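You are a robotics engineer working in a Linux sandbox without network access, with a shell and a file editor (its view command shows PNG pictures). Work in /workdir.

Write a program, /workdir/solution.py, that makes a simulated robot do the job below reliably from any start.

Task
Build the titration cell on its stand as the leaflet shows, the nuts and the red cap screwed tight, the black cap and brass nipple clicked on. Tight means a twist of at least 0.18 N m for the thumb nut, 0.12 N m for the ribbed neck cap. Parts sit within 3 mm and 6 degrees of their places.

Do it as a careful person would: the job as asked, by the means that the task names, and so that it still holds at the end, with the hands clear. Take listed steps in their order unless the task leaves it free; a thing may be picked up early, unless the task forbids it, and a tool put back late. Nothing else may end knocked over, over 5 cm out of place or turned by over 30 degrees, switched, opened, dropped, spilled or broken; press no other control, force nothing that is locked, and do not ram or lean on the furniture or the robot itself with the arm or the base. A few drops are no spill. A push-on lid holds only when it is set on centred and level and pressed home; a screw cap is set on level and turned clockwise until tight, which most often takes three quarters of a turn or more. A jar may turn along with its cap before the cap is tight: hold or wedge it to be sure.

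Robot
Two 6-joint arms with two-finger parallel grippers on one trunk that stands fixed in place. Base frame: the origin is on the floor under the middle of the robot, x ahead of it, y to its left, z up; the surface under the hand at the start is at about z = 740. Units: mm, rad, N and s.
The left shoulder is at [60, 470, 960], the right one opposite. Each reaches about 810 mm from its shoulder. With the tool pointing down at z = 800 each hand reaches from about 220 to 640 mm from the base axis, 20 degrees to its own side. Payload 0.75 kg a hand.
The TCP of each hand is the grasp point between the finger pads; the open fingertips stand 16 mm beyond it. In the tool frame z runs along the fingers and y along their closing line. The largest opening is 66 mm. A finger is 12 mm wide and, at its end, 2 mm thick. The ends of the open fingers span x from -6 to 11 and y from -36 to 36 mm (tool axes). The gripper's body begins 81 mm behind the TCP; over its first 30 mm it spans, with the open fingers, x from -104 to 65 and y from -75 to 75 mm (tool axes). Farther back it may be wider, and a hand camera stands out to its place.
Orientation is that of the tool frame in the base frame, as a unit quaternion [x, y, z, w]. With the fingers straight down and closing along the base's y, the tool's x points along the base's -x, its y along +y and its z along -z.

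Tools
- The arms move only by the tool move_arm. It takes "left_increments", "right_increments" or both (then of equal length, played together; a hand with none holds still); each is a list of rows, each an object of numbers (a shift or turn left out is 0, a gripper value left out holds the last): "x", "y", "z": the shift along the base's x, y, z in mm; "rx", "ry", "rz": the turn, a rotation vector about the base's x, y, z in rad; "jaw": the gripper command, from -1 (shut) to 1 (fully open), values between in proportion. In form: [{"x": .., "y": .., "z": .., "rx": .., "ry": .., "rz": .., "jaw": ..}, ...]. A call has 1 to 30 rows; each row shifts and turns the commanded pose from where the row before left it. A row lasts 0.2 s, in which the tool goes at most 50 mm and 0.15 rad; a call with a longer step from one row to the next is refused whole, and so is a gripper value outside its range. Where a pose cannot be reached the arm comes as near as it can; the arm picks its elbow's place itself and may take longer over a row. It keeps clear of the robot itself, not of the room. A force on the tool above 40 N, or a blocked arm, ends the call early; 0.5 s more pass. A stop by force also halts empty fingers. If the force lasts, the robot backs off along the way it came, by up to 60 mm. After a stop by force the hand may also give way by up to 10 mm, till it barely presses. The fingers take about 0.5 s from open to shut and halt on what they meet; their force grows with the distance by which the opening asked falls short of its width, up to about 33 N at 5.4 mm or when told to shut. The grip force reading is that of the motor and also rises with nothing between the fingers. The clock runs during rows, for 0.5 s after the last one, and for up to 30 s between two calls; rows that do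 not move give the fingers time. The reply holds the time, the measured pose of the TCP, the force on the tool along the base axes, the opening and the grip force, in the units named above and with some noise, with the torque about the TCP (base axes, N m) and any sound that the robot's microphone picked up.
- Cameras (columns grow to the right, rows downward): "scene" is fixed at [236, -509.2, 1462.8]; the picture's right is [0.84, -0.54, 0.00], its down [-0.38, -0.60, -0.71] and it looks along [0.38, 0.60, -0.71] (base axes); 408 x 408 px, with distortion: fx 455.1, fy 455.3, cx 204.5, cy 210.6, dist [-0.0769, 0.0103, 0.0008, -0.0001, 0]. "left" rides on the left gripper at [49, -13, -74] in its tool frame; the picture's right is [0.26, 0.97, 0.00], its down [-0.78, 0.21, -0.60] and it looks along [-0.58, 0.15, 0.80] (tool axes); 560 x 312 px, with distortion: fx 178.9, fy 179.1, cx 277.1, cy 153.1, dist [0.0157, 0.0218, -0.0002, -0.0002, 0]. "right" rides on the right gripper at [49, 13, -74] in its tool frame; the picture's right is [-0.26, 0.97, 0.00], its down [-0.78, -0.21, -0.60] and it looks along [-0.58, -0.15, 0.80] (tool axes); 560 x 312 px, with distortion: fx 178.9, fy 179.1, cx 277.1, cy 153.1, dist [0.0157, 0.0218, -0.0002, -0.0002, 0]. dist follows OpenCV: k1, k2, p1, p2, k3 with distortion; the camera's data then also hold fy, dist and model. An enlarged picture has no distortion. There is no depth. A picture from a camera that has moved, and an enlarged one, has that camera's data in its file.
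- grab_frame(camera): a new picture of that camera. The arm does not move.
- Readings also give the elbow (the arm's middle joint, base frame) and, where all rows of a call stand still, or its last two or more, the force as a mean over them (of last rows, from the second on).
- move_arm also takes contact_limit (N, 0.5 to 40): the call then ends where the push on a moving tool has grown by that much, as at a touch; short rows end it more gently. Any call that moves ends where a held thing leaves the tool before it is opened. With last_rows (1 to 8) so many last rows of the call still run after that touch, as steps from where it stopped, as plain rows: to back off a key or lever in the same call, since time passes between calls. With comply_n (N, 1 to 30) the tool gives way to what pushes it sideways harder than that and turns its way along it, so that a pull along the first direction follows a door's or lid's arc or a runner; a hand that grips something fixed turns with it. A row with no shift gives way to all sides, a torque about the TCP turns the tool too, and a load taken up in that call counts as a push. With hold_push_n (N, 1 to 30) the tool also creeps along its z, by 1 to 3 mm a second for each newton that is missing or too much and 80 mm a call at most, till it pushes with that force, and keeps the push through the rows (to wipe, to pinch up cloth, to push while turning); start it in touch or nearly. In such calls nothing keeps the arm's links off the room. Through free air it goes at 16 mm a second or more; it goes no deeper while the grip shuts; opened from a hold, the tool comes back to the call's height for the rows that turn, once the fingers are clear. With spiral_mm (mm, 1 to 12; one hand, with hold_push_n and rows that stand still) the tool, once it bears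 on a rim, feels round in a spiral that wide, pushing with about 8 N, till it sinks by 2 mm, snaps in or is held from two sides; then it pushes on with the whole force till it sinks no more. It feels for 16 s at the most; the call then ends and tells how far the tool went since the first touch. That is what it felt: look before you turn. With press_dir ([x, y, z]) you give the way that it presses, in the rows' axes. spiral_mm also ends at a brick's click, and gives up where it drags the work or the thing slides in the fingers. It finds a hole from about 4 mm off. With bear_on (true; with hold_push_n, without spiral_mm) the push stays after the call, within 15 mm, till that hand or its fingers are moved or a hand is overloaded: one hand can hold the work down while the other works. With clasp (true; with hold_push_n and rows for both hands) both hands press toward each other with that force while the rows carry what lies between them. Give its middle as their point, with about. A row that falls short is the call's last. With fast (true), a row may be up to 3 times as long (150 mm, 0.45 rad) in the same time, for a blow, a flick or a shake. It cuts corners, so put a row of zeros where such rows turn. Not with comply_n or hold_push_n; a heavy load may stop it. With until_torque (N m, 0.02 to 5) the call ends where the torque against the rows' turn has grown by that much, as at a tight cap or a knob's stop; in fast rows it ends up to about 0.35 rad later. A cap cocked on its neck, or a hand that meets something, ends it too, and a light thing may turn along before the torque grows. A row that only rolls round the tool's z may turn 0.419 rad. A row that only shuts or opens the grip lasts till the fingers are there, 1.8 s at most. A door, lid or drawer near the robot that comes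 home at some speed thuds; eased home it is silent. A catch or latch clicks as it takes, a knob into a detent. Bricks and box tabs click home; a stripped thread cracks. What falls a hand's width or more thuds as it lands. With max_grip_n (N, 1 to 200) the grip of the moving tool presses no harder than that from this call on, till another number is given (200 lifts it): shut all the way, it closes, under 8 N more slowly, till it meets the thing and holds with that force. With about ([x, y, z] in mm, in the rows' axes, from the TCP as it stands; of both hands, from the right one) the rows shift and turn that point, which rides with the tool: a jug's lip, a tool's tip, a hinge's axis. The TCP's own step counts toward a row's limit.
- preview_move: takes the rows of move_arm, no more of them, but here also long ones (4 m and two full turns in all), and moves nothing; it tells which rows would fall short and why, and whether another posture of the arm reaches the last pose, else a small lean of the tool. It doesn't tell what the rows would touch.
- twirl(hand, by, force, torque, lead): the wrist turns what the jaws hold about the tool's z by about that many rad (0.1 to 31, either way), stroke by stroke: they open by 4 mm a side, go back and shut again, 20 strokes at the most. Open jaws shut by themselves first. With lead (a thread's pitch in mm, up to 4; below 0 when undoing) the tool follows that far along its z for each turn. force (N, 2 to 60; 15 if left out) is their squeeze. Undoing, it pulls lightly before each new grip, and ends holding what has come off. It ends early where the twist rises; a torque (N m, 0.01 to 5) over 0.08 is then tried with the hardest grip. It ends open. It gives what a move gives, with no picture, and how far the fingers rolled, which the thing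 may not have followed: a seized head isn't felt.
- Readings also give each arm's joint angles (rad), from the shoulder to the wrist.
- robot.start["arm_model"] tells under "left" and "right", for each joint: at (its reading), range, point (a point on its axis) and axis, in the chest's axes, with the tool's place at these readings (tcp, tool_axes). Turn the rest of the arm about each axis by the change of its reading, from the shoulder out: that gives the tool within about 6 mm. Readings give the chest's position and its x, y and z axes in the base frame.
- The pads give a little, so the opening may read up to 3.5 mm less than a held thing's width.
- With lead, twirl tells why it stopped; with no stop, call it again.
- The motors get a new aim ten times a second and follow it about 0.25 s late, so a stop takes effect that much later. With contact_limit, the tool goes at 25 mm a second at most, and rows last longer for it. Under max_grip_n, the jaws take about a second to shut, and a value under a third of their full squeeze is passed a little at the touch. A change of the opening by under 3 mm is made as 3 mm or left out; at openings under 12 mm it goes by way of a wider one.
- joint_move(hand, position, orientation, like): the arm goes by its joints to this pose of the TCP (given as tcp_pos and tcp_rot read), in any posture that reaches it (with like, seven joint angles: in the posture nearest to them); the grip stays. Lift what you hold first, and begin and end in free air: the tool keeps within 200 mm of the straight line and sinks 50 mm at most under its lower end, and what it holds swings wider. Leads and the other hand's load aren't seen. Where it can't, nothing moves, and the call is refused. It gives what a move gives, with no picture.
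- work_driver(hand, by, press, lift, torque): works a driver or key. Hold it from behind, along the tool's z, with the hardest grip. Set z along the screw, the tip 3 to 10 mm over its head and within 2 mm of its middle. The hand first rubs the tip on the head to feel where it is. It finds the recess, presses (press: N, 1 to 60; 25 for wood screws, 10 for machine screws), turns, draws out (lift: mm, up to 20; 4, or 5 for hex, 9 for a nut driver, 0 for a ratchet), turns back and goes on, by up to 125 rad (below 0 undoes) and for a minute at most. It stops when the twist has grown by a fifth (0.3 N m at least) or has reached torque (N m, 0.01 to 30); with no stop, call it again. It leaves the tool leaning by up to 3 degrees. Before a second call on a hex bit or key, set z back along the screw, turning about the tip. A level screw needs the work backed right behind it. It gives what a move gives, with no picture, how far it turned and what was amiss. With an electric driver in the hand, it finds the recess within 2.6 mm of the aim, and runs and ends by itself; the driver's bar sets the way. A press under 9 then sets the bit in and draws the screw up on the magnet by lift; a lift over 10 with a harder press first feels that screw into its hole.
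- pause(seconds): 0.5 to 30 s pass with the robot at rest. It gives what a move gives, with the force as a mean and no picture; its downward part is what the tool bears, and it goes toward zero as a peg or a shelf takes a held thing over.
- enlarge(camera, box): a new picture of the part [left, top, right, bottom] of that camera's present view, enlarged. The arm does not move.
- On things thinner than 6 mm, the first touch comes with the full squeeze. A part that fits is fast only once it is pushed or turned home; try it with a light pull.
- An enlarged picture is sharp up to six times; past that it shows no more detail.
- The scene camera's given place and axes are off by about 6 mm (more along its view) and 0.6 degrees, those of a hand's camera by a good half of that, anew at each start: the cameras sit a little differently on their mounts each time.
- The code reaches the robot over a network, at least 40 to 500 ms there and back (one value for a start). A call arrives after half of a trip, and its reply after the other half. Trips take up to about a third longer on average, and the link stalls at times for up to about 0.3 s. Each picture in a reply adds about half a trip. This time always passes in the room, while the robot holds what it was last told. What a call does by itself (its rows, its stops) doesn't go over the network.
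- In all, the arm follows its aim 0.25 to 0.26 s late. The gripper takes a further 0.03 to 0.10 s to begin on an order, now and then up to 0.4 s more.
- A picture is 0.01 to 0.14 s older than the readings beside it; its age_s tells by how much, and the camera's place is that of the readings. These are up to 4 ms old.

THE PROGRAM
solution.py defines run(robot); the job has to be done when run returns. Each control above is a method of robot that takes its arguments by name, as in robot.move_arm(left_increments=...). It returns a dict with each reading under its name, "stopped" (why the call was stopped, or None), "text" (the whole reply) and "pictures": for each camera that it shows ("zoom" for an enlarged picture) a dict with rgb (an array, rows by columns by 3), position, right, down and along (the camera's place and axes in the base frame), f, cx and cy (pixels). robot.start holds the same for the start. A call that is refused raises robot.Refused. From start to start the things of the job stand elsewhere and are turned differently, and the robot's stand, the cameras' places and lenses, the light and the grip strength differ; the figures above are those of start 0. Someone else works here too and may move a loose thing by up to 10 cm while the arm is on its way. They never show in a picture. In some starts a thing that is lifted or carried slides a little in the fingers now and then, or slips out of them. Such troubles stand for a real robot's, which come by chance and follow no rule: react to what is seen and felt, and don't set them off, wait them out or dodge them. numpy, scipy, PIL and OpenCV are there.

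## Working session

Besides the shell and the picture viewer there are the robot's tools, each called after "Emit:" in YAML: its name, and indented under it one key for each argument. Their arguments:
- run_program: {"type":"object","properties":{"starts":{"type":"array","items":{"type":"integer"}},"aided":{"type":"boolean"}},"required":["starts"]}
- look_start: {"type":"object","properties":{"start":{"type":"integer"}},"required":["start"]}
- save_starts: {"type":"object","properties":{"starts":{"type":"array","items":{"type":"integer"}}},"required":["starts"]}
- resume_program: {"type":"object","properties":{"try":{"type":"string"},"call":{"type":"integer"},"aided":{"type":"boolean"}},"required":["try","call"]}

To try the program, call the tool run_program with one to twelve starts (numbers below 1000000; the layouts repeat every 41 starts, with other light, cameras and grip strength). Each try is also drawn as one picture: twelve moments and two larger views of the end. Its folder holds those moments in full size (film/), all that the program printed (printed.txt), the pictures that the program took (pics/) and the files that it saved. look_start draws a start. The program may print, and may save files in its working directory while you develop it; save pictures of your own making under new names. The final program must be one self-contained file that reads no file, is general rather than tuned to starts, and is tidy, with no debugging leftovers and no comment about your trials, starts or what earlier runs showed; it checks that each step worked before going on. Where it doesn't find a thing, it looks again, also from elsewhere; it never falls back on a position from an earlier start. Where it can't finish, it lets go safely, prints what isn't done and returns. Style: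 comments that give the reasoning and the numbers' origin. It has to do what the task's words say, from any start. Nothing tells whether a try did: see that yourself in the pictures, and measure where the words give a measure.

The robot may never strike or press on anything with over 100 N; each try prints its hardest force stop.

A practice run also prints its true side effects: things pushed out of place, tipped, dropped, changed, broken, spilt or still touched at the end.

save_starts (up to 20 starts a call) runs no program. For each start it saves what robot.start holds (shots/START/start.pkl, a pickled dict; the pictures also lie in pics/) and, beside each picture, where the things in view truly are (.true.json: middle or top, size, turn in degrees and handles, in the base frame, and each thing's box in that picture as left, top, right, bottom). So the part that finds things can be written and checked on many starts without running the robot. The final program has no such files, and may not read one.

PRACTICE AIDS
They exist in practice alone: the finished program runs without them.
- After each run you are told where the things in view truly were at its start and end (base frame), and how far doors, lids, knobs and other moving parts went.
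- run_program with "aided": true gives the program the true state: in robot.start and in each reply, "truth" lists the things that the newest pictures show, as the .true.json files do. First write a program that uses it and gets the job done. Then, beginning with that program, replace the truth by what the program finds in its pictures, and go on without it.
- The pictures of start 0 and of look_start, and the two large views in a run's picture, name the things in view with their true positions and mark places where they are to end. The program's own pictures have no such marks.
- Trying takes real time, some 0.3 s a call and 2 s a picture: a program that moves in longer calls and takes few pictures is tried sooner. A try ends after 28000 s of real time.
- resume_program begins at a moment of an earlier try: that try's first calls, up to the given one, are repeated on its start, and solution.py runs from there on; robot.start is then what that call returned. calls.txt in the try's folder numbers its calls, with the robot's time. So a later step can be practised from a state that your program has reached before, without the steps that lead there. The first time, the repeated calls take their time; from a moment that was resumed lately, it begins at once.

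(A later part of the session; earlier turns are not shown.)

```bash
cd /workdir; cat src/80_skills.py
```

```text
# ----------------------------------------------------------------------------
# Planning: which hand takes a part, how, and by way of which place.
# ----------------------------------------------------------------------------

def on_bench(kind, place, R, keyed=False):
    """Seats on the bench top. A round thing on its side gets two, as a hand may have it by either half."""
    at = np.r_[place[:2] - R[:2] @ kind.skin.mean(0), TABLE - (kind.skin @ R[2]).min()]
    return [Seat(None, at, 4, R @ rz(half), keyed) for half in (0, np.pi)[:1 + (lean(R) > 0.3)]]


def squared(kind, hand):
    """The same hold on a round thing, but with its y along the fingers' closing line."""
    return hand if kind.keyed else compose((np.zeros(3), rz(np.pi / 2 - bearing(hand[1][:, 1]))), hand)


def overhang(grip, R):
    """How far the fingers travel along their own line, in and out, at a ring that does
    not lie level. Moving straight up or down, the inner one would catch its upper half."""
    return 25 if grip.wall and abs(R[2, 2]) < 0.94 else 0


# A way to bring a thing to a seat; `hand` is the hand's pose in the thing's axes. Its ease is 12 at best.
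Way = collections.namedtuple("Way", "ease arm hand seat")
NO_WAY = Way(-25.0, None, None, None)


class Planner(Finder):
    TILTS = np.array([0, 10, 20, 28, 35, 41, 46, 51, 57]) * DEG
    SWINGS = np.array([0, 12, -12, 25, -25, 40, -40, 55, -55, 75, -75]) * DEG

    def ease(self, room, pose, gap, rise):
        """How good a place for the hand, and the way up from it, is: clearance up to 6 mm,
        less strain. The fingers' model is on the stout side and may just graze something."""
        postures, spare = [room.arm.solve(*raised(pose, height)) for height in (0, rise / 2, rise)], 6.0
        strain = max(map(room.arm.strain, postures))
        for q in postures:
            if strain == np.inf or (spare := room.left(q, gap, spare)) < -0.3:
                return -np.inf
        return min(spare, 8 * spare - 7) - strain

    def grasps(self, arm, thing, grip, tilt, rise, roll=0.0):
        """Ways to take a thing at this tilt, the easiest first: their ease, and the hand."""
        room, pose = Room(self, arm, skip=[] if thing.kind.keyed else [thing], alone=True), thing.pose()
        ahead, axis, ways = bearing(thing.point(*grip.at, 0) - arm.shoulder), pose[1][:, 2], []
        turns = [(ahead + swung, tilt, 0) for swung in self.SWINGS]
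        if abs(axis[2]) < 0.94:
            # What lies or leans is taken across its axis; a ring also higher up on its rim.
            turns = itertools.product((bearing(axis), bearing(-axis)), {tilt, -tilt},
                                      (0, 0.6, -0.6) if grip.wall else (0,))
        floor = pose[0][2] + (thing.kind.skin @ pose[1][2]).min()
        for azimuth, slant, clock in turns:
            R = turn(clock * axis) @ tool(azimuth, slant, roll)
            for place in grip.places(pose[1].T @ R):
                # The fingertips stay 1.2 mm over what the thing rests on.
                p = thing.point(*place)
                p += R[:, 2] * max(floor + 1.2 + 5 * norm(R[:2, 2]) - (p + R @ [3.5, 0, 16])[2], 0) / R[2, 2]
                ease = self.ease(room, (p, R), grip.width + 10, rise)
                ways.append((ease - 0.5 * abs(wrap(azimuth - ahead)) - abs(clock), compose(inverse(pose), (p, R))))
        return sorted(ways, key=lambda way: -way[0])

    def setting(self, arm, thing, seat, hand):
        """The ease of the best turn of a thing in its seat for a hand that holds it so, and that turn."""
        room = Room(self, arm, skip=[thing], alone=True, berth=0 if seat.base else 12)
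        pose, hand = seat.pose(), squared(thing.kind, hand)
        ahead = bearing(pose[0] - arm.shoulder) - bearing(pose[1] @ hand[1][:, 1]) + np.pi / 2
        swings = [wrap(-ahead)] if seat.keyed else self.SWINGS if seat.base else np.arange(-165, 170, 15) * DEG
        # On the bench, or if the grip has come out low, the fingertips may land first, by up to 4 mm.
        hover = 4 if thing.parent is arm or not seat.base else 0
        poses = {swung: raised(compose(seat.pose(ahead + swung), hand), hover) for swung in swings}
        return max((self.ease(room, pose, thing.kind.grip.width + seat.play, seat.entry + 25) - 0.5 * abs(swung),
                    ahead + swung) for swung, pose in poses.items())

    def plan(self, thing, seats, roll=0.0):
        """The way that suits both the taking and the setting best."""
        kind, best = thing.kind, NO_WAY
        if thing.parent in self.arms:
            holds = [(6.0, thing.parent, inverse((thing.p, thing.R)))]
        else:
            # A wide thing, held off its middle, turns in a tilted grip more readily.
            holds = [(ease - (8 if kind.radius > 30 else 2) * tilt, arm, hand)
                     for arm, tilt in itertools.product(self.arms, self.TILTS) for ease, hand in
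                     self.grasps(arm, thing, kind.grip, tilt, 30 - kind.foot, roll)[:None if kind.keyed else 4]]
        for (ease, arm, hand), seat in itertools.product(sorted(holds, key=lambda hold: -hold[0]), seats):
            if ease + 6 > best.ease:
                way = Way(ease + self.setting(arm, thing, seat, hand)[0], arm, hand, seat)
                best = max(best, way, key=lambda way: way.ease)
        return best

    def effort(self, p, tilt):
        """For each arm, the strain of a hand at this point."""
        return np.array([min(arm.strain(arm.solve(p, tool(bearing(p - arm.shoulder), tilt))), 100)
                         for arm in self.arms])

    def free_places(self, thing, ends, avoid=()):
        """Places on the bench with some 45 mm of room round the thing, the best first: two
        for each choice of the hands that take it from, or bring it to, the ends."""
        bodies, room = [t.body() for t in self.things if t is not thing] + list(avoid), thing.body().size + 45
        grid = np.array([[x, y, TABLE + 5] for x in range(290, 600, 20) for y in range(-280, 480, 20)])
        free = np.array([min(body.clearance(p[None], room) for body in bodies) - room for p in grid])
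        here = np.array([self.effort(p + 20 * EZ, 0) for p in grid])
        there = [np.min([self.effort(end + 30 * EZ, tilt) + 6 * tilt for tilt in self.TILTS], 0) for end in ends]
        places = []
        for hands in itertools.product((0, 1), repeat=len(ends)):
            worth = free - 0.02 * norm(grid - ends[0]) - 2 * sum(here[:, i] + e[i] for i, e in zip(hands, there))
            for handicap in (0, 10):
                places.append((worth.max() - handicap, grid[worth.argmax()]))
                worth[norm(grid - places[-1][1]) < 50] = -np.inf
        return [p for worth, p in sorted(places, key=lambda place: -place[0]) if worth > -100]

    def detour(self, thing, seats):
        """The best two ways, to a place on the bench and on from there to one of the seats."""
        kind, now, best = thing.kind, (thing.parent, thing.p, thing.R), (NO_WAY, NO_WAY)
        turns = [(rz(heading * DEG) @ rest, lean(rest) > 1) for rest in kind.rests() if lean(rest) < 2.2
                 for heading in range(0, 360, 30 if lean(rest) > 1 else 360)]
        for place in self.free_places(thing, [thing.pose()[0], seats[0].pose()[0]]):
            for R, keyed in turns:
                first = self.plan(thing, on_bench(kind, place, R, keyed))
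                if first.arm:
                    # Supposing it lay there:
                    spin = self.setting(first.arm, thing, first.seat, first.hand)[1]
                    thing.parent, (thing.p, thing.R) = None, first.seat.pose(spin)
                    best = max(best, (first, self.plan(thing, seats)), key=lambda ways: sum(w.ease for w in ways))
                    thing.parent, thing.p, thing.R = now
            if min(way.ease for way in best) > -2:
                break
        return best


# ----------------------------------------------------------------------------
# Handling: taking a part, and setting it into its seat.
# ----------------------------------------------------------------------------

class Hands(Planner):
    # How far a thing may have slid between the pads: along them, and turning about the closing line.
    SLIDE = np.array([2.5, 0.1, 3.5, 0.005, 0.03, 0.005])

    def steer(self, arm, goal, step=4.0, **options):
        """Straight to the goal. Returns by how much the hand has missed it."""
        path = arm.line(arm.pose(), goal, step)
        if path is None:
            raise Hitch("the %s hand cannot reach its goal" % arm.side)
        arm.follow(path, **options)
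        return arm.pose()[0] - goal[0]

    def sink(self, arm, goal, heights, within):
        """Steps down through these heights over the goal. A joint that turns back
        crosses its friction and misses by some mm, so a hand that is not within
        so many mm sideways rises and comes down anew."""
        for _ in range(4):
            for height in heights:
                miss = self.steer(arm, raised(goal, height), 6)
                self.log("   sink %.1f" % height, miss, arm.force)
            if norm(miss[:2]) < within:
                break
            within, heights = 1.2 * within, heights[-1] + np.array([14, 7, 3, 0])

    def reach(self, arm, goal, within):
        """Sinks onto the goal; the last 3 mm go by halves, as the joints move in jerks."""
        self.sink(arm, goal, (12, 7, 3), within)
        for share in (0.35, 0, 0, 0):
            high = arm.pose()[0][2] - goal[0][2]
            if high > 0.8:
                self.steer(arm, raised(goal, share * high))

    def rise(self, arm, height):
        self.steer(arm, raised(arm.pose(), height), 6, learn=0.3)

    def see(self, camera, thing, *others, least=0.4):
        return self.fit(camera.shoot(thing.body().corners, 10), thing, *others, least=least)

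    def expect(self, camera, thing):
        if not self.see(camera, thing):
            raise Hitch("it is not where it was")

    def grasp(self, arm, thing, grip, hand):
        """Brings the fingers down round the thing and shuts them."""
        self.park(arm.other)
        rise, run_in = min(max(thing.kind.top - grip.band[0] + 25, 40), 60), overhang(grip, thing.pose()[1])
        hand = backed(hand, run_in)
        while rise > 25 and arm.solve(*raised(compose(thing.pose(), hand), rise)) is None:
            rise -= 8
        self.go(arm, arm.solve(*raised(compose(thing.pose(), hand), rise)), jaw=grip.width + 10)
        # A light tray or rack slides a little whenever a part is taken from it.
        root = thing.supports()[-1]
        root.loosen([2, 2, 0, 0, 0, 0.02 * root.kind.keyed])
        self.expect(arm.camera, thing)
        self.steer(arm, raised(compose(thing.pose(), hand), 20), 8)
        self.expect(arm.camera, thing)
        goal = compose(thing.pose(), hand)
        self.reach(arm, goal, 2.5)
        if run_in:
            self.steer(arm, backed(goal, -run_in))
        arm.jaw(0)
        self.log("grasped", thing.name, arm.gap, grip.width, arm.pose()[0] - goal[0], arm.force)
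        if not max(grip.width - 4.5, 0.5) < arm.gap < grip.width + 3:
            arm.jaw(grip.width + 10)
            raise Hitch("the fingers missed it")
        arm.held = arm.gap

    def take(self, thing, way):
        """Lifts a thing clear of a pocket, a hole or its seat, and of low things near it."""
        arm, kind = way.arm, thing.kind
        if thing.parent is arm:
            return
        lift = 28 - kind.foot if lean(thing.pose()[1]) < 1 else 28
        if thing.parent is way.seat.base:
            lift = max(lift, way.seat.entry + 12)
        self.grasp(arm, thing, kind.grip, way.hand)
        thing.hand_to(arm, [1, 0.3, 1, 0.015, 0.03, 0.015])
        # The pads have drawn it to the middle between them, and square to them.
        local = np.r_[kind.grip.at, kind.grip.band[0] + 4]
        held, R = thing.p + thing.R @ local, swing(thing.R[:, 2], unit(thing.R[:, 2] * [1, 0, 1])) @ thing.R
        held[1] = np.sign(held[1]) * kind.grip.wall
        thing.p, thing.R = inverse(squared(kind, inverse((held - R @ local, R))))
        self.rise(arm, lift)
        self.log("lifted", arm.gap, arm.force)

    def refit(self, arm, thing):
        """Seeks a held thing that has turned between the pads. True if it is found."""
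        pads = np.array([3.5, 0, 11])
        guesses = [(arm, pads + ry(a) @ (thing.p - pads), ry(a) @ thing.R) for a in np.arange(-90, 91, 10) * DEG]
        view = arm.camera.shoot(arm.point(*pads)[None], thing.body().size + 20)
        found = self.try_out(view, thing, guesses, [3.5, 0.3, 4.5, 0.01, 0.08, 0.01])
        if not found:
            thing.put(*guesses[len(guesses) // 2], self.SLIDE)
        return found

    def hand_for(self, thing, seat, spin, height):
        """The hand's pose that has the held thing so high over its seat."""
        return compose(raised(seat.pose(spin), height), inverse((thing.p, thing.R)))

    def measure(self, arm, thing, seat, spread):
        """Fits the seat's parts and the held thing in both hands' cameras."""
        chain = seat.base.supports()
        chain[-1].loosen([0.4, 0.4, 0, 0, 0, 0.004])
        thing.loosen(spread)
        around = np.array([thing.point(0, 0, thing.kind.foot - 8), thing.point(0, 0, min(thing.kind.top, 20))])
        seat_seen = thing_seen = False
        for camera in (arm.other.camera, arm.camera):
            view = camera.shoot(around, thing.kind.radius + 20)
            placed = self.fit(view, *chain, judged=len(chain))
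            seat_seen |= placed
            # Without the seat, an error of the other arm would be laid on the thing.
            thing_seen |= (placed or camera is arm.camera) and self.fit(view, thing)
        if not (seat_seen and thing_seen):
            raise Hitch("it has slid in the fingers" if seat_seen else "its seat is not where it was")

    def line_up(self, arm, thing, seat):
        """Holds the thing just over its seat, measured from two sides. Returns its turn."""
        spin = self.setting(arm, thing, seat, inverse((thing.p, thing.R)))[1]
        self.park(arm.other)
        self.go(arm, arm.solve(*self.hand_for(thing, seat, spin, seat.entry + 16)))
        mouth = seat.pose()[0] + (seat.entry + thing.kind.foot + 8) * EZ
        seated = arm.bodies(arm.solve(*self.hand_for(thing, seat, spin, 0)))
        self.vantage(arm.other, mouth, [thing.body(), seat.base.body()], thing.kind.radius + 22,
                     [mouth - arm.camera.pose()[0]], seated)
        self.measure(arm, thing, seat, self.SLIDE)
        return spin

    def lower(self, arm, thing, seat, spin, aside, press):
        """Feels its way down. Returns how high over its seat the thing stays."""
        def goal(height):
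            p, R = self.hand_for(thing, seat, spin, height)
            return p + aside, R

        self.sink(arm, goal(seat.entry), (10, 6.5, 3.5), 2.0)
        free, height = arm.force[2], seat.entry + 3.5
        above = thing.pose()[0][2] - seat.pose()[0][2]
        while True:
            careful = above > seat.entry - 6 or above < 7
            height = min(height, above) - 2.0 if careful else max(above - 16, 4)
            self.steer(arm, goal(height), learn=0)
            above = thing.pose()[0][2] - seat.pose()[0][2]
            self.log("   lower %.1f %.1f" % (height, above), arm.pose()[0] - goal(height)[0], arm.force)
            limit = 4.0 if above > seat.entry - 2.5 else press
            if arm.force[2] - free > limit or height < above - 2 - limit or above < -4:
                return above

    def insert(self, arm, thing, seat, spin, press):
        """Lowers the thing into its seat; where it lands on the rim, it rises, is
        measured anew and is tried a little to another side."""
        for attempt in range(14):
            # The tries go round by the golden angle, so that none is like an earlier one. Every
            # other one starts nearer to the hand, as a tilted hand yields outward when it touches.
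            aside = 0.7 * (attempt > 1) * rz(2.4 * attempt)[:, 0] - attempt % 2 * arm.pose()[1][:, 2] * [2, 2, 0]
            above = self.lower(arm, thing, seat, spin, aside, press)
            if above < seat.entry - 2.5:
                return above
            self.steer(arm, self.hand_for(thing, seat, spin, seat.entry + 13), learn=0.3)
            self.measure(arm, thing, seat, [0.5, 0.1, 1, 0.02, 0.03, 0.005])
        raise Hitch("it does not go into its place")

    def release(self, arm, thing, seat, spin, above=0.0):
        arm.jaw(thing.kind.grip.width + seat.play)
        thing.put(seat.base, seat.at + above * EZ, rz(spin) @ seat.R, [0.5, 0.5, 0.5, 0.01, 0.01, 0.01])
        if run_out := overhang(thing.kind.grip, seat.R):
            self.steer(arm, backed(arm.pose(), run_out))
        self.rise(arm, min(thing.kind.top - thing.kind.grip.band[0] + 20, 40))

    def shift(self, thing, way):
        """Brings a thing to a seat on the bench."""
        arm, seat = way.arm, way.seat
        self.take(thing, way)
        spin = self.setting(arm, thing, seat, inverse((thing.p, thing.R)))[1]
        self.go(arm, arm.solve(*self.hand_for(thing, seat, spin, 25)))
        thing.loosen(self.SLIDE)
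        self.see(arm.camera, thing)
        self.lower(arm, thing, seat, spin, np.zeros(3), 3.0)
        arm.relax()
        self.release(arm, thing, seat, spin)
        thing.put(None, thing.p, thing.R, lying_spread(thing.kind, thing.R))
        self.expect(arm.camera, thing)

    def put_down(self, thing, avoid=()):
        """Brings a thing to a free place on the bench. Where the hand cannot turn it
        to any side that it rests on, it is let go leaning on its foot."""
        places = self.free_places(thing, [thing.pose()[0]], avoid)
        for R in thing.kind.rests() + [ry(angle) for angle in (1.2, 0.8, 0.4, 0)]:
            way = self.plan(thing, [seat for place in places for seat in on_bench(thing.kind, place, R)])
            if way.arm:
                return self.shift(thing, way)
        raise Trouble("no hand can set the %s down" % thing.name)

    def fetch(self, thing, seats):
        """Takes a thing so that it can be set into one of the seats, if need be
        after setting it down elsewhere or on another side. Returns the way."""
        for _ in range(8):
            way = self.plan(thing, seats)
            first, second = self.detour(thing, seats) if way.ease < -5 else (NO_WAY, NO_WAY)
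            self.log("plan", thing.name, *[(round(w.ease), w.arm.side, round(lean(-w.hand[1]) / DEG)) for w in (way, first, second) if w.arm])
            if way.arm and min(first.ease, second.ease) < way.ease + 3:
                # Once it is in the hand, the plan is made anew for the hold as it has come out.
                if thing.parent is way.arm:
                    return way
                self.take(thing, way)
            elif first.arm:
                self.shift(thing, first)
            else:
                break
        raise Trouble("no hand can bring the %s to its place" % thing.name)

    def seated(self, thing, seat, cameras=(), within=1.5):
        """True if a thing sits level in its seat, no more than so many mm too high,
        as the cameras measure it or, with none given, as it was last seen."""
        if thing.parent is not seat.base:
            return False
        if cameras:
            thing.loosen([1, 1, 2, 0.04, 0.04, 0])
            # Seen along its axis, a cocked part looks as if it were seated; so all have to agree.
            if not all(self.see(camera, thing, *seat.base.supports()[:2], least=0.48) for camera in cameras):
                raise Hitch("it is not in its place")
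        off = thing.p - seat.at
        self.log("SEATED", thing.name, off, lean(thing.R) / DEG)
        if norm(off[:2]) > 2.5 or off[2] > within or lean(thing.R) > 5 * DEG:
            return False
        # It bears on its seat, unless a thread or a catch holds it up.
        thing.put(seat.base, thing.p - (within <= 1.5) * off[2] * EZ,
                  rz(bearing(thing.R[:, 0])), [0.3, 0.3, 0.15, 0.001, 0.001, 0.005 * thing.kind.keyed])
        return True

    def place(self, thing, seat, within=1.5, press=5.0):
        """Sets a thing into its seat, unless it is there. True if it then sits well."""
        if self.seated(thing, seat, (), within):
            return True
        arm = self.fetch(thing, [seat]).arm
        spin = self.line_up(arm, thing, seat)
        self.save(thing.name + " over")
        above = self.insert(arm, thing, seat, spin, press)
        self.release(arm, thing, seat, spin, np.clip(above, 0, within) if within > 1.5 else 0)
        return self.seated(thing, seat, [arm.other.camera, arm.camera], within)
```

```bash
cd /workdir; cat src/60_bench.py src/70_find.py src/82_fasten.py
```

```text
# ----------------------------------------------------------------------------
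# The bench: what stands where, how a hand gets somewhere, where to look from.
# ----------------------------------------------------------------------------

# The play of a part in a pocket or a hole.
SLOT_SPREAD = [0.6, 0.6, 0.2, 0.015, 0.015, 0]


def compose(a, b):
    return a[0] + a[1] @ b[0], a[1] @ b[1]


def inverse(a):
    return -a[0] @ a[1], a[1].T


def raised(pose, height):
    return pose[0] + height * EZ, pose[1]


def backed(pose, length):
    """A hand drawn back along its fingers."""
    return pose[0] - length * pose[1][:, 2], pose[1]


class Seat:
    """Where a part belongs, on another or (with no base) on the bench, and how far
    above that it comes free. keyed: it may not be turned about the vertical.
    play: by how much the fingers open there."""

    def __init__(self, base, at, entry, R=np.eye(3), keyed=False, play=8.0):
        self.base, self.at, self.entry, self.R = base, np.array(at, float), entry, R
        self.keyed, self.play = keyed, play

    def pose(self, spin=0.0):
        p, R = self.base.pose() if self.base else (np.zeros(3), np.eye(3))
        return p + R @ self.at, rz(bearing(R[:, 0]) + spin) @ self.R


class Room:
    """What one hand, and what it carries, has to keep clear of. alone: for planning a
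    place of work, which the other arm will leave.  berth: more room round all things."""
    # The robot keeps its arms apart, and off its trunk (which ends at x = 160), by
    # their readings; these may be 25 mm off.
    ARMS_APART, TRUNK = 25, 170

    def __init__(self, bench, arm, skip=(), also=(), alone=False, berth=0):
        self.arm, self.berth, self.trunk = arm, berth, self.TRUNK + 15 * alone
        things = [t for t in bench.things if t not in skip]
        self.standing = [t.body() for t in things if not t.rides_on(arm)]
        self.other = [] if alone else arm.other.bodies() + list(also)
        self.cargo = [t.kind.skin @ t.R.T + t.p for t in things if t.parent is arm]

    def left(self, q, gap=None, far=25.0):
        """The clearance at these joint readings, if it is under `far`."""
        arm, aside = self.arm, EY * (self.arm.gap if gap is None else gap) / 2
        p, R = arm.pose(q)
        P = np.vstack([FINGER_SKIN + aside, FINGER_SKIN * [1, -1, 1] - aside, PALM_SKIN, *self.cargo]) @ R.T + p
        forearm = np.linspace(*arm.chain(arm.bent(q))[3][2:4], 8)
        far = min(far, P[:, 2].min() - TABLE, P[:, 0].min() - self.trunk)
        for bodies, extra in ((self.standing, self.berth), (self.other, self.ARMS_APART)):
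            for body in bodies:
                if norm(body.middle - p) < body.size + 280:
                    far = body.clearance(P, far + extra) - extra
                if body.corners[:, 2].max() > forearm[:, 2].min() - 100:
                    far = body.clearance(forearm, far + extra + LINK.radius) - extra - LINK.radius
        return far


class Bench:
    def __init__(self, robot):
        self.robot, self.belief = robot, Belief()
        self.named, self.things = {}, []      # all things, and those whose place is known
        self.left, self.right = self.arms = [Arm(robot, self.belief, side) for side in ("left", "right")]
        self.left.other, self.right.other = self.right, self.left
        self.scene = Camera(robot, self.belief, "scene", self.arms)
        for arm in self.arms:
            arm.camera = Camera(robot, self.belief, arm.side, self.arms, arm)
            arm.anchor()

    def add(self, name, kind, home=None):
        """A thing in its pocket or hole, or else about the middle of the bench."""
        thing = self.named[name] = Thing(self.belief, name, kind, home)
        thing.put(*((home.base, home.at) if home else (None, (480, 50, TABLE))), np.eye(3), SLOT_SPREAD)
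        return thing

    def family(self, thing):
        return [t for t in self.named.values() if t.rides_on(thing)]

    # --- moving ---

    def rest(self, arm):
        """High up at its own side, clear of the other arm's work."""
        return arm.solve(np.array([330, -arm.sign * 330, 1020.0]), tool(arm.sign * 0.5, 0.2))

    def shaft(self, arm, room, q):
        """Ways straight up from a posture, by rising height, that are no tighter than it."""
        ways, start, spare = [[q]], arm.pose(q), room.left(q)
        least = min(max(spare - 2.5, min(spare - 1, -1.5)), 12)
        for height in (30, 60, 100, 150, 210):
            last = arm.pose(ways[-1][-1])
            # Where the arm is too short to rise straight, the hand draws back as it rises.
            for back in (0, 20, 50):
                goal = last[0] + back * unit(arm.shoulder - last[0]) * [1, 1, 0]
                leg = arm.line(last, (np.r_[goal[:2], start[0][2] + height], start[1]), 12)
                if leg and min(room.left(s) for s in leg) > least:
                    ways.append(ways[-1] + leg)
                    break
            else:
                break
        return ways

    def back_out(self, arm, room):
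        """A short move out of a tight place, in the direction that gains the most room."""
        p, R = arm.pose()
        legs = [arm.line((p, R), (p + 25 * unit(way), R), 6)
                for way in itertools.product((0, -1, 1), (0, -1, 1), (1, 0)) if any(way)]
        if any(legs) and room.left(arm.q) < 12:
            arm.follow(max(filter(None, legs), key=lambda leg: np.mean([room.left(q) for q in leg])), learn=0)

    def go(self, arm, goal, jaw=None):
        """Up as far as need be, across with 18 mm to spare, and down to the goal."""
        if goal is None:
            raise Hitch("the %s hand cannot reach its goal" % arm.side)
        room, best = Room(self, arm), (2.0, None)
        gap = max(arm.gap, jaw or 0)

        def routes():
            yield [arm.q], [], [goal]
            ups, downs = self.shaft(arm, room, arm.q), self.shaft(arm, room, goal)
            pairs = sorted(itertools.product(ups, downs), key=lambda pair: len(pair[0]) + len(pair[1]))
            yield from ((up, [], down) for up, down in pairs[1:])
            yield from ((up, [self.rest(arm)], down) for up, down in pairs)

        for up, via, down in routes():
            stops, spare = [up[-1], *via, down[-1]], 18.0
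            across = [q for a, b in zip(stops, stops[1:]) for q in arm.joint_path(a, b, 25)]
            for q in [up[-1], *across[::-1]]:
                spare = room.left(q, gap, spare)
                if spare <= best[0]:
                    break
            else:
                best = spare, (up, across, down)
                if spare >= 18:
                    break
        if best[1] is None:
            self.back_out(arm, room)
            raise Hitch("the %s arm has no free way" % arm.side)
        up, across, down = best[1]
        if len(up) > 1:
            arm.follow(up[1:], learn=0)
        arm.follow(arm.eased(across), jaw=jaw)
        if len(down) > 1:
            arm.follow(arm.eased(down[-2::-1]))

    def park(self, arm):
        if abs(arm.q - self.rest(arm)).max() > 0.1:
            self.go(arm, self.rest(arm))

    # --- looking ---

    def blockers(self, view, skip=()):
        return view.hands + [t.body() for t in self.things if t not in skip]

    def vantage(self, arm, target, bodies, radius, unlike=(), also=(), near=190):
        """Goes where its camera sees most of the bodies within `radius` of the
        target, from a side unlike the given sight lines. False if nowhere."""
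        room, camera, options = Room(self, arm, also=also), arm.camera, []
        jaw = None if arm.held else OPENING
        blockers = [b for b in room.standing + room.other[:5] if norm(b.middle - target) < b.size + 250]
        sight = camera.R @ SIGHT
        for swung, tilt, distance in itertools.product(
                (0, -0.35, 0.35, -0.7, 0.7), (0.2, 0.45, 0.7, 0.9, 1.1), (near, near + 45, near + 100)):
            R = tool(bearing(target - arm.shoulder) + swung, tilt)
            q = arm.solve(target - R @ (camera.p + sight * distance), R)
            if q is not None:
                novelty = min([norm(np.cross(R @ sight, unit(line))) for line in unlike] + [0.9])
                worth = novelty * np.sin(1.2 * tilt + 0.6) * (near / distance) ** 0.5 - 0.02 * arm.strain(q)
                options.append((worth - 0.03 * abs(q - arm.q).max(), q, target - R @ sight * distance))
        best, best_q = 0.0, None
        for worth, q, eye in sorted(options, key=lambda option: -option[0]):
            if worth > best and room.left(q, jaw) >= 22:
                share = 1.0
                for body in bodies:
                    P, _, N = body.edges(eye, 2 + radius / 10)
                    P = (P + 0.05 * N + 0.8 * unit(eye - P))[norm(P - target) < radius]
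                    P = P[~body.hides(eye, P)]
                    count = len(P)
                    for blocker in blockers:
                        P = P[~blocker.hides(eye, P)]
                    share *= (len(P) + 1) / (count + 1)
                if worth * share > best:
                    best, best_q = worth * share, q
        if best_q is not None:
            self.go(arm, best_q, jaw)
        return best_q is not None

    def fit(self, view, *things, judged=1, least=0.4):
        """Lays the things on the view. True, and learnt from, if the first so many
        show edges along at least this share of their outline."""
        view.refresh()
        fit = Fit(view, things, self.blockers(view, things)).run()
        count = fit.count[:judged]
        good = count.sum() >= 12 and fit.support[:judged] @ count > least * count.sum()
        if good:
            fit.accept()
        return good

    def try_out(self, view, thing, guesses, spread):
        """Fits a thing from the best of some guesses (parent, p, R). True if it is there."""
        def merit(guess):
            thing.put(*guess, spread)
            fit = Fit(view, [thing], self.blockers(view, [thing])).run(2)
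            # By chance, an outline lies on some edge along about a third of its length.
            return (fit.support[0] - 0.35) * fit.count[0]

        view.refresh()
        thing.put(*max(guesses, key=merit), spread)
        return self.fit(view, thing, least=0.48)


# ----------------------------------------------------------------------------
# Finding things whose place is not known.
# ----------------------------------------------------------------------------

# How well one view tells the pose of a thing that is propped up on another.
PROPPED_SPREAD = [5, 5, 6, 0.12, 0.12, 0.08]
# A pose, and the share of a thing's outline that lies on edges there.
Match = collections.namedtuple("Match", "share pose")
NO_MATCH = Match(0.0, None)


def better(*matches):
    return max(matches, key=lambda match: match.share)


def is_propped(kind, R):
    return all(abs(lean(R) - lean(rest)) > 0.01 for rest in kind.rests())


def lying_spread(kind, R):
    """How well the place of a thing is known that has been found or set down."""
    if is_propped(kind, R):
        return PROPPED_SPREAD
    on_side = abs(R[2, 2]) < 0.7
    return [2.5, 2.5, 0.05 + 0.4 * on_side, 0.03 * on_side, 0.03 * on_side, 0.02 * kind.keyed + 0.1 * on_side]


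class Finder(Bench):
    # A thing in full view shows edges along 0.5 to 0.75 of its outline;
    # laid on some other thing, the outline gets 0.4 at most.
    SURE, LIKELY, MAYBE = 0.6, 0.45, 0.3
    # Points whose views, about 200 by 350 mm each, cover the bench with overlap.
    GRID = [np.array([x, y, TABLE + 10]) for i, y in enumerate((400, 220, 40, -70, -220))
            for x in (380, 520, 660)[::(-1) ** i]]

    def overlook(self, target, margin=105, arm=None, swung=0.0, tilt=0.15, roll=0.0, distance=330):
        """Views from high above, as steep as the arm's reach allows: one, or none."""
        arm = arm or (self.left if target[1] > 0 else self.right)
        camera, tilts = arm.camera, np.r_[np.arange(tilt, 1.0, 0.15), np.arange(tilt, -0.5, -0.15)[1:]]
        with contextlib.suppress(Hitch):
            self.park(arm.other)
            room = Room(self, arm)
            for tilt in tilts:
                R = tool(bearing(target - arm.shoulder) + swung, tilt, roll)
                q = arm.solve(target - R @ (camera.p + camera.R @ SIGHT * distance), R)
                if arm.strain(q) < 4 and room.left(q, OPENING) >= 22:
                    self.go(arm, q, OPENING)
                    return [camera.shoot(target[None], margin)]
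        return []

    def taken(self, kind, pose, depth):
        """True if a thing could not lie there: so deep within another, or where one like it is."""
        surface, middle = kind.skin @ pose[1].T + pose[0], Body(kind.solids, *pose).middle
        return any(t.body().clearance(surface, 0) < -depth or t.kind is kind and norm(t.body().middle - middle) < 15
                   for t in self.things)

    def settle(self, thing, family, view, p, R, propped=False):
        """How well the thing, and what stands in it, can be made to fit from this guess."""
        thing.put(None, p, R, PROPPED_SPREAD if propped else [4, 4, 1, 0.01, 0.01, 0.04])
        fit = Fit(view, family, self.blockers(view, family)).run(1)
        whole = sum(len(view.outline(body, [], -np.inf)[0]) for body in fit.bodies)
        found = fit.bodies[0].moved(fit.twist[:6], fit.bodies[0].middle)
        share = fit.support @ fit.count / (fit.count.sum() + 0.4 * (whole - fit.count.sum()))
        match = Match(share, (np.r_[found.p[:2], p[2]], turn(EZ * fit.twist[5]) @ R))
        if propped:
            # With more freedom an outline fits better by chance, too.
            match = Match(share - 0.04, (found.p, found.R))
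        return NO_MATCH if self.taken(thing.kind, match.pose, 6 if propped else 3) else match

    def match(self, thing, family, view, pixel, floor, rests, propped):
        """The best match of the thing, resting on the floor in one of these ways, with its patch near the pixel."""
        kind, guesses = thing.kind, []
        patch, reach = kind.patch[:3], (6 + 0.5 * kind.patch[3]) * view.scale()
        for rest in rests:
            # A turn by one step moves the outline by 7 px, the width of an edge in the maps.
            size = norm((kind.skin - patch) @ rest[:2].T).max() * view.scale()
            turns = int(2 * np.pi * size / 7) if kind.keyed or abs(rest[2, 2]) < 0.99 else 1
            height = floor - ((kind.skin - patch) @ rest[2]).min()
            for R in (rz(2 * np.pi * i / turns) @ rest for i in range(turns)):
                P, T = view.outline(Body(kind.solids, view.hit(pixel, height) - R @ patch, R), [], -reach)
                for score, shift in view.shifts(P, T, reach, 1) if len(P) > 7 else ():
                    guesses.append((score * len(P) ** 0.5, view.hit(pixel + shift, height) - R @ patch, R))
        best, tried = NO_MATCH, []
        for _, p, R in sorted(guesses, key=lambda guess: -guess[0]):
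            if (len(tried) < 3 + 3 * propped and all(abs(R - other).max() > 0.15 for other in tried)
                    and not self.taken(kind, (p, R), 10)):
                tried.append(R)
                best = better(best, self.settle(thing, family, view, p, R, propped))
        if kind.keyed and best.share > self.MAYBE:
            # The two ends of the tray, the rack or the head differ only by what stands on them.
            best = better(best, self.settle(thing, family, view, best.pose[0], best.pose[1] @ rz(np.pi), propped))
        return best

    def pick_out(self, thing, family, views, fallen, done=()):
        """The best match among the likeliest patches of some views, leaving out the places that are done."""
        kind, best = thing.kind, NO_MATCH
        shelves = [(t.body(), solid) for t in self.things for solid in t.kind.solids
                   if fallen and isinstance(solid, Block) and lean(t.pose()[1]) < 0.1]
        blobs = [(view, strength, pixel, floor) for view in views for strength, pixel, floor in
                 view.blobs(kind.colour, kind.patch[3], self.blockers(view, family), shelves)
                 if all(norm(view.hit(pixel, body.middle[2]) - body.middle) > body.size for body in done)]
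        blobs.sort(key=lambda blob: -blob[1])
        tries = [(blob, [np.eye(3)], False) for blob in blobs[:6]]
        if fallen:
            tries = [(blob, kind.rests(), False) for blob in blobs[:10]]
            tries += [(blob, kind.leans(), True) for blob in blobs[:3 if kind.colour else 0]]
        for (view, _, pixel, floor), rests, propped in tries:
            best = better(best, self.match(thing, family, view, pixel, floor, rests, propped))
            self.log("  blob", thing.name, _, views.index(view), propped, best.share, best.pose and best.pose[0], best.pose and lean(best.pose[1]) / DEG)
            if best.share > self.SURE:
                break
        return best

    def sift(self, thing, family, views, fallen, done):
        """The best of up to three matches in some views. A look from nearer tells a true
        match from a chance one; the places looked at so are added to those that are done."""
        best = NO_MATCH
        for _ in range(3):
            match = self.pick_out(thing, family, views, fallen, done)
            if match.share <= self.MAYBE or (match.share >= self.SURE and not fallen):
                return better(best, match)
            body = Body(thing.kind.solids, *match.pose)
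            done.append(body)
            for view in self.overlook(body.middle, body.size + 15, tilt=0.3, distance=200 + body.size):
                again = self.settle(thing, family, view, *match.pose, is_propped(thing.kind, match.pose[1]))
                match = better(again, self.pick_out(thing, family, [view], fallen))
            self.log("  near", thing.name, match.share, match.pose and match.pose[0])
            best = better(best, match)
            if best.share > self.SURE:
                break
        return best

    def find(self, thing, views=(), fallen=False):
        """Looks in the given views, then round its last place and on over the whole
        bench, and then all over again from other sides. What has fallen may lie on
        any of its sides, and on other things, so that chance matches come out higher.
        Once the whole bench has shown nothing better, a fainter match will do."""
        family, last = self.family(thing), np.r_[thing.pose()[0][:2], TABLE + 10]
        self.things = [t for t in self.things if t not in family]
        points, best = [last] + sorted(self.GRID, key=lambda point: norm(point - last)), NO_MATCH
        for swung, tilt, enough in ((0, 0.15, self.LIKELY + 0.1 * fallen), (0.6, 0.45, 0.41), (-0.6, 0.45, 0.37)):
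            fresh, done = (self.overlook(point, 115, swung=swung, tilt=tilt) for point in points), []
            for some in itertools.chain([views], fresh):
                best = better(best, self.sift(thing, family, some, fallen, done))
                self.log("find", thing.name, best.share, best.pose and best.pose[0])
                if best.share > enough:
                    thing.put(None, *best.pose, lying_spread(thing.kind, best.pose[1]))
                    self.things += family
                    if fallen:
                        body = thing.body()
                        for view in self.overlook(body.middle, body.size + 15, None, 0.6, 0.6, 0, 200 + body.size):
                            self.fit(view, thing)
                    return
            views = ()
        raise Trouble("the %s is nowhere to be seen" % thing.name)

    def calibrate(self, stand):
        """Finds each arm's errors by looking at the stand from unlike postures."""
        stand.loosen([25, 25, 0, 0, 0, 0.06])
        for arm in self.arms:
            seen = 0
            # The first views are fitted far from the truth; they are taken again at the end.
            for tilt, swung, roll in ((0.1, 0, 0), (0.7, -0.4, 0.5), (0.6, 0.4, -0.6), (0.3, 0.3, 1.2),
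                                      (0.4, -0.3, -1.2), (0.75, 0, 0), (0.1, 0, 0)):
                for view in self.overlook(stand.point(0, 0, 60), 95, arm, swung, tilt, roll, 290):
                    seen += self.fit(view, stand)
            if seen < 4:
                raise Trouble("the %s hand's camera does not make out the stand" % arm.side)

    def find_leaflet(self):
        """It leans by 30 degrees at the far end of the hands' reach, and only has to
        be kept clear of. Its panels look alike, so the fit is begun at several places."""
        leaflet = self.add("leaflet", LEAFLET)
        guesses = [(None, (720, y, TABLE + 3), ry(30 * DEG)) for y in range(-40, 260, 35)]
        for tilt, arm in itertools.product((0.9, 0.7, 0.5), self.arms):
            for view in self.overlook(np.array([760, 130, 850.0]), 280, arm, tilt=tilt, distance=480):
                if self.try_out(view, leaflet, guesses, [15, 12, 2, 0.005, 0.01, 0.04]):
                    self.log("leaflet", leaflet.p)
                    self.things.append(leaflet)
                    return

    def survey(self):
        stand = self.add("stand", STAND)
        self.find(stand)
        # Its two long sides are alike but for the label, which faces the worker.
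        if stand.R[0, 1] < 0:
            stand.R = stand.R @ rz(np.pi)
        self.calibrate(stand)
        self.find_leaflet()
        tray, rack = self.add("tray", TRAY), self.add("rack", RACK)
        for name, (kind, x, y) in POCKETS.items():
            self.add(name, kind, Seat(tray, (x, y, 4 - kind.foot), 6))
        for name, (kind, x) in HOLES.items():
            self.add(name, kind, Seat(rack, (x, 0, RACK.top), -kind.foot))
        views = [view for point in self.GRID for view in self.overlook(point)]
        for thing in [tray, rack] + [self.add(name, kind) for name, kind in LOOSE.items()]:
            self.find(thing, views)


# ----------------------------------------------------------------------------
# Fastening: screwing tight and pressing home.
# ----------------------------------------------------------------------------

class Fitter(Hands):
    STROKE = 2.7      # the last joint turns to 3.05 rad either way

    def upright(self, arm, seat):
        """The pose of a hand that stands on the seat's axis, at the start of a
        stroke, with its tips 7.5 mm over the seat: clear of it, and on the
        part both before and after its way down the thread."""
        p = seat.pose()[0] + (7.5 + 16) * EZ
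        q = arm.solve(p, tool(bearing(p - arm.shoulder), 0))
        if q is None:
            raise Trouble("the %s hand cannot stand over the thread" % arm.side)
        return arm.pose(np.r_[q[:5], -arm.sign * self.STROKE])

    def centre(self, arm, goal):
        """A hand that is some mm off the axis swings the part round in a circle, and the stand walks."""
        for _ in range(3):
            if norm((arm.pose()[0] - goal[0]) * [1, 1, 0.4]) > 2.3:
                self.steer(arm, raised(goal, 20), 6)
                self.reach(arm, goal, 1.5)
                arm.relax()
                self.log("  centred", arm.pose()[0] - goal[0])

    def twist(self, arm, torque):
        """Turns on in small steps. True once the mean of three readings, whose noise is
        0.03 N m, shows the torque; False if the stroke ends or the grip slips first."""
        def felt(by):
            return arm.roll(arm.sign * arm.aim[5] + by, 0.1)[arm.side + "_torque"][2]

        reading, gap = felt(0), arm.gap
        while not (reading > torque - 0.03 and np.mean([reading, felt(0), felt(0)]) >= torque):
            self.log("   twist", reading, arm.force, arm.gap)
            if arm.sign * arm.aim[5] > self.STROKE + 0.15 or arm.gap < gap - 2:
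                return False
            reading = felt(0.05)
        self.log("   twist", reading, arm.force, arm.gap)
        return True

    def stroke(self, arm, thing, height, torque):
        """Grips a part that stands so high on its thread, and turns it on. True if it is tight."""
        arm.jaw(0)
        if abs(arm.gap - thing.kind.grip.width) > 3:
            return False
        # A stop comes 0.35 s late, so the last two turns go slowly: at 0.07 rad
        # to a row the cap, which firms by 1.5 N m per rad, gains 0.18 N m meanwhile.
        snug = arm.roll(self.STROKE, 0.4 if height > 2.5 else 0.07, until_torque=0.1)["stopped"]
        self.log("  snug", arm.gap, arm.sign * arm.q[5], bool(snug))
        return bool(snug) and self.twist(arm, torque)

    def screw_on(self, thing, seat, torque):
        """Sets a part on the start of its thread and turns it until it is tight."""
        if not self.place(thing, seat, seat.entry - 2.5):
            return False
        arm, stand = self.arms[self.effort(seat.pose()[0] + 25 * EZ, 0).argmin()], self.named["stand"]
        wide, tight = thing.kind.grip.width + 12, False
        self.park(arm.other)
        self.go(arm, arm.solve(*raised(self.upright(arm, seat), 36)), jaw=wide)
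        # A nut takes about seven strokes and the cap three.
        for _ in range(14):
            stand.loosen([2, 2, 0, 0, 0, 0.015])
            thing.loosen([0, 0, 1.5, 0, 0, 0])
            if not self.see(arm.camera, thing, seat.base):
                raise Hitch("it is not where it was")
            goal, height = self.upright(arm, seat), thing.p[2] - seat.at[2]
            self.log("stroke", height, arm.pose()[0] - goal[0], arm.force, stand.p)
            if tight and height < 2.5:
                break
            self.centre(arm, goal)
            if tight:
                # Stiff while still high, it sits cocked; a stroke backward lets it drop level.
                arm.roll(self.STROKE, 0.4)
                arm.jaw(0)
                arm.roll(-self.STROKE, 0.2)
            tight = not tight and self.stroke(arm, thing, height, torque)
            self.log("  turned", arm.gap, arm.sign * arm.q[5], tight)
            arm.jaw(wide)
            arm.roll(-self.STROKE, 0.4)
        self.rise(arm, 35)
        return tight and self.seated(thing, seat, [arm.camera], 2.5)

    def press(self, thing, grip):
        """Presses on a part with shut fingertips, as pads that only hold it by its
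        sides slide before it snaps. Returns the arm."""
        _, arm, hand = max(((ease - 8 * tilt, arm, hand) for arm in self.arms for tilt in self.TILTS[:4]
                            for ease, hand in self.grasps(arm, thing, grip, tilt, 35)), key=lambda way: way[0])
        self.park(arm.other)
        self.go(arm, arm.solve(*raised(compose(thing.pose(), hand), 30)), jaw=16)
        thing.loosen([0.5, 0.5, 0, 0, 0, 0])
        self.expect(arm.camera, thing)
        goal = compose(thing.pose(), hand)
        self.sink(arm, goal, (16, 10, 6, 2.5), 1.2)
        arm.jaw(0)
        self.steer(arm, goal, learn=0)
        # The task gives 6 to 30 N for a push fit; the robot stops at 40. The
        # joints' friction takes up to half of the force that is asked for.
        for force in range(2, 62, 4):
            if arm.snapped or arm.force[2] > 33 or arm.bear(arm.solve(*goal), force)["stopped"]:
                break
            self.log("   bear", force, arm.pose()[0] - goal[0], arm.force, arm.gap)
        arm.relax()
        arm.jaw(16)
        self.rise(arm, 30)
        return arm

    def click_on(self, thing, seat, grip):
        """Sets a part on its pin and presses it until it is heard to snap. Its catch
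        takes anywhere in the last 2 mm, so the height alone does not tell."""
        if not any(arm.snapped for arm in self.arms):
            if not self.place(thing, seat, 4.0, 3.0):
                return False
        if not any(arm.snapped for arm in self.arms):
            self.seated(thing, seat, [self.press(thing, grip).camera], 4.0)
        return any(arm.snapped for arm in self.arms)
```

```bash
cd /workdir; cat dev/go.py dev/stub.py; cat dev/sub.py; ls dev; ls runs | tail -5
```

```text
from harness import *
import traceback,glob,re
class Rig(Dev,Job):
    stop=None
    def save(s,name):
        Dev.save(s,name.replace(' ','_'))
        if name==s.stop: raise KeyboardInterrupt
    def work(s):
        if not hasattr(s,'done'): s.done=[]
        if not hasattr(s,'to_do'): s.to_do=[n for n in [*POCKETS,*LOOSE,*HOLES] if n not in s.done]
        if not s.done:
            s.survey(); s.done.append('survey'); s.save('survey')
        stand=s.named['stand']
        if 'stand' not in s.done:
            s.persist(stand,None,lambda: s.pull_near(stand)); s.done.append('stand'); s.save('stand')
        for step in s.steps():
            if step[1] not in s.done:
                s.fit_part(*step); s.done.append(step[1]); s.save(step[1])
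        s.withdraw()
def homes(g):
    for t in g.named.values():
        if isinstance(t.home,tuple): t.home=Seat(*t.home,6 if t.home[0].name=='tray' else -t.kind.foot)
def resume(robot,run,name):
    d=glob.glob('/workdir/runs/%s'%run)[0]; n=int(re.findall(r'SAVED %s call (\d+)'%name,open(d+'/log.txt').read())[-1])
    g=restore(d+'/state_%s.pkl'%name,robot,n)
    kinds={'stand':STAND,'tray':TRAY,'rack':RACK,'leaflet':LEAFLET,**LOOSE,**{k:v[0] for k,v in {**POCKETS,**HOLES}.items()}}
    for k,t in g.named.items(): t.kind=kinds[k]
    homes(g)
    return g
def go(robot,stop=None,state=None):
    if state: g=resume(robot,*state)
    else: g=Rig(Log(robot))
    g.stop=stop
    if not hasattr(g,'flaws'): g.flaws=[]
    if not hasattr(g,'pourings'): g.pourings=3
    try: g.work(); print('ALL DONE',g.flaws)
    except KeyboardInterrupt: print('stopped after',stop)
    except Exception as e:
        g.log('FAILED',traceback.format_exc()); g.save('failed'); print('FAILED after',g.done[-1:],repr(e)); g.withdraw()
    g.log('cpu',time.process_time())
    return g
import sys; sys.path.insert(0,'/workdir/dev')
from go import *
def run(robot): go(robot)
def sub(p,*pairs):
    p='/workdir/'+p; s=open(p).read()
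    for a,b in pairs:
        assert s.count(a)==1,(p,a,s.count(a)); s=s.replace(a,b)
    open(p,'w').write(s)
__pycache__
aid.py
att.py
attic
build.py
core.py
ctx.sh
dims.py
drops.py
fitdims.py
fits.py
go.py
grid.py
harness.py
hyst.py
kin.py
land.py
land2.py
lint.py
live.py
loose.py
margins.py
mont.py
off.py
offl.py
parts.py
pour.py
pv.py
rec.py
seatstat.py
slides.py
sm.py
sm.sh
standtrack.py
stub.py
sub.py
sur.py
sv.py
tries.py
vis.py
070_start127
070_start129
070_start133
070_start137
070_start139
```

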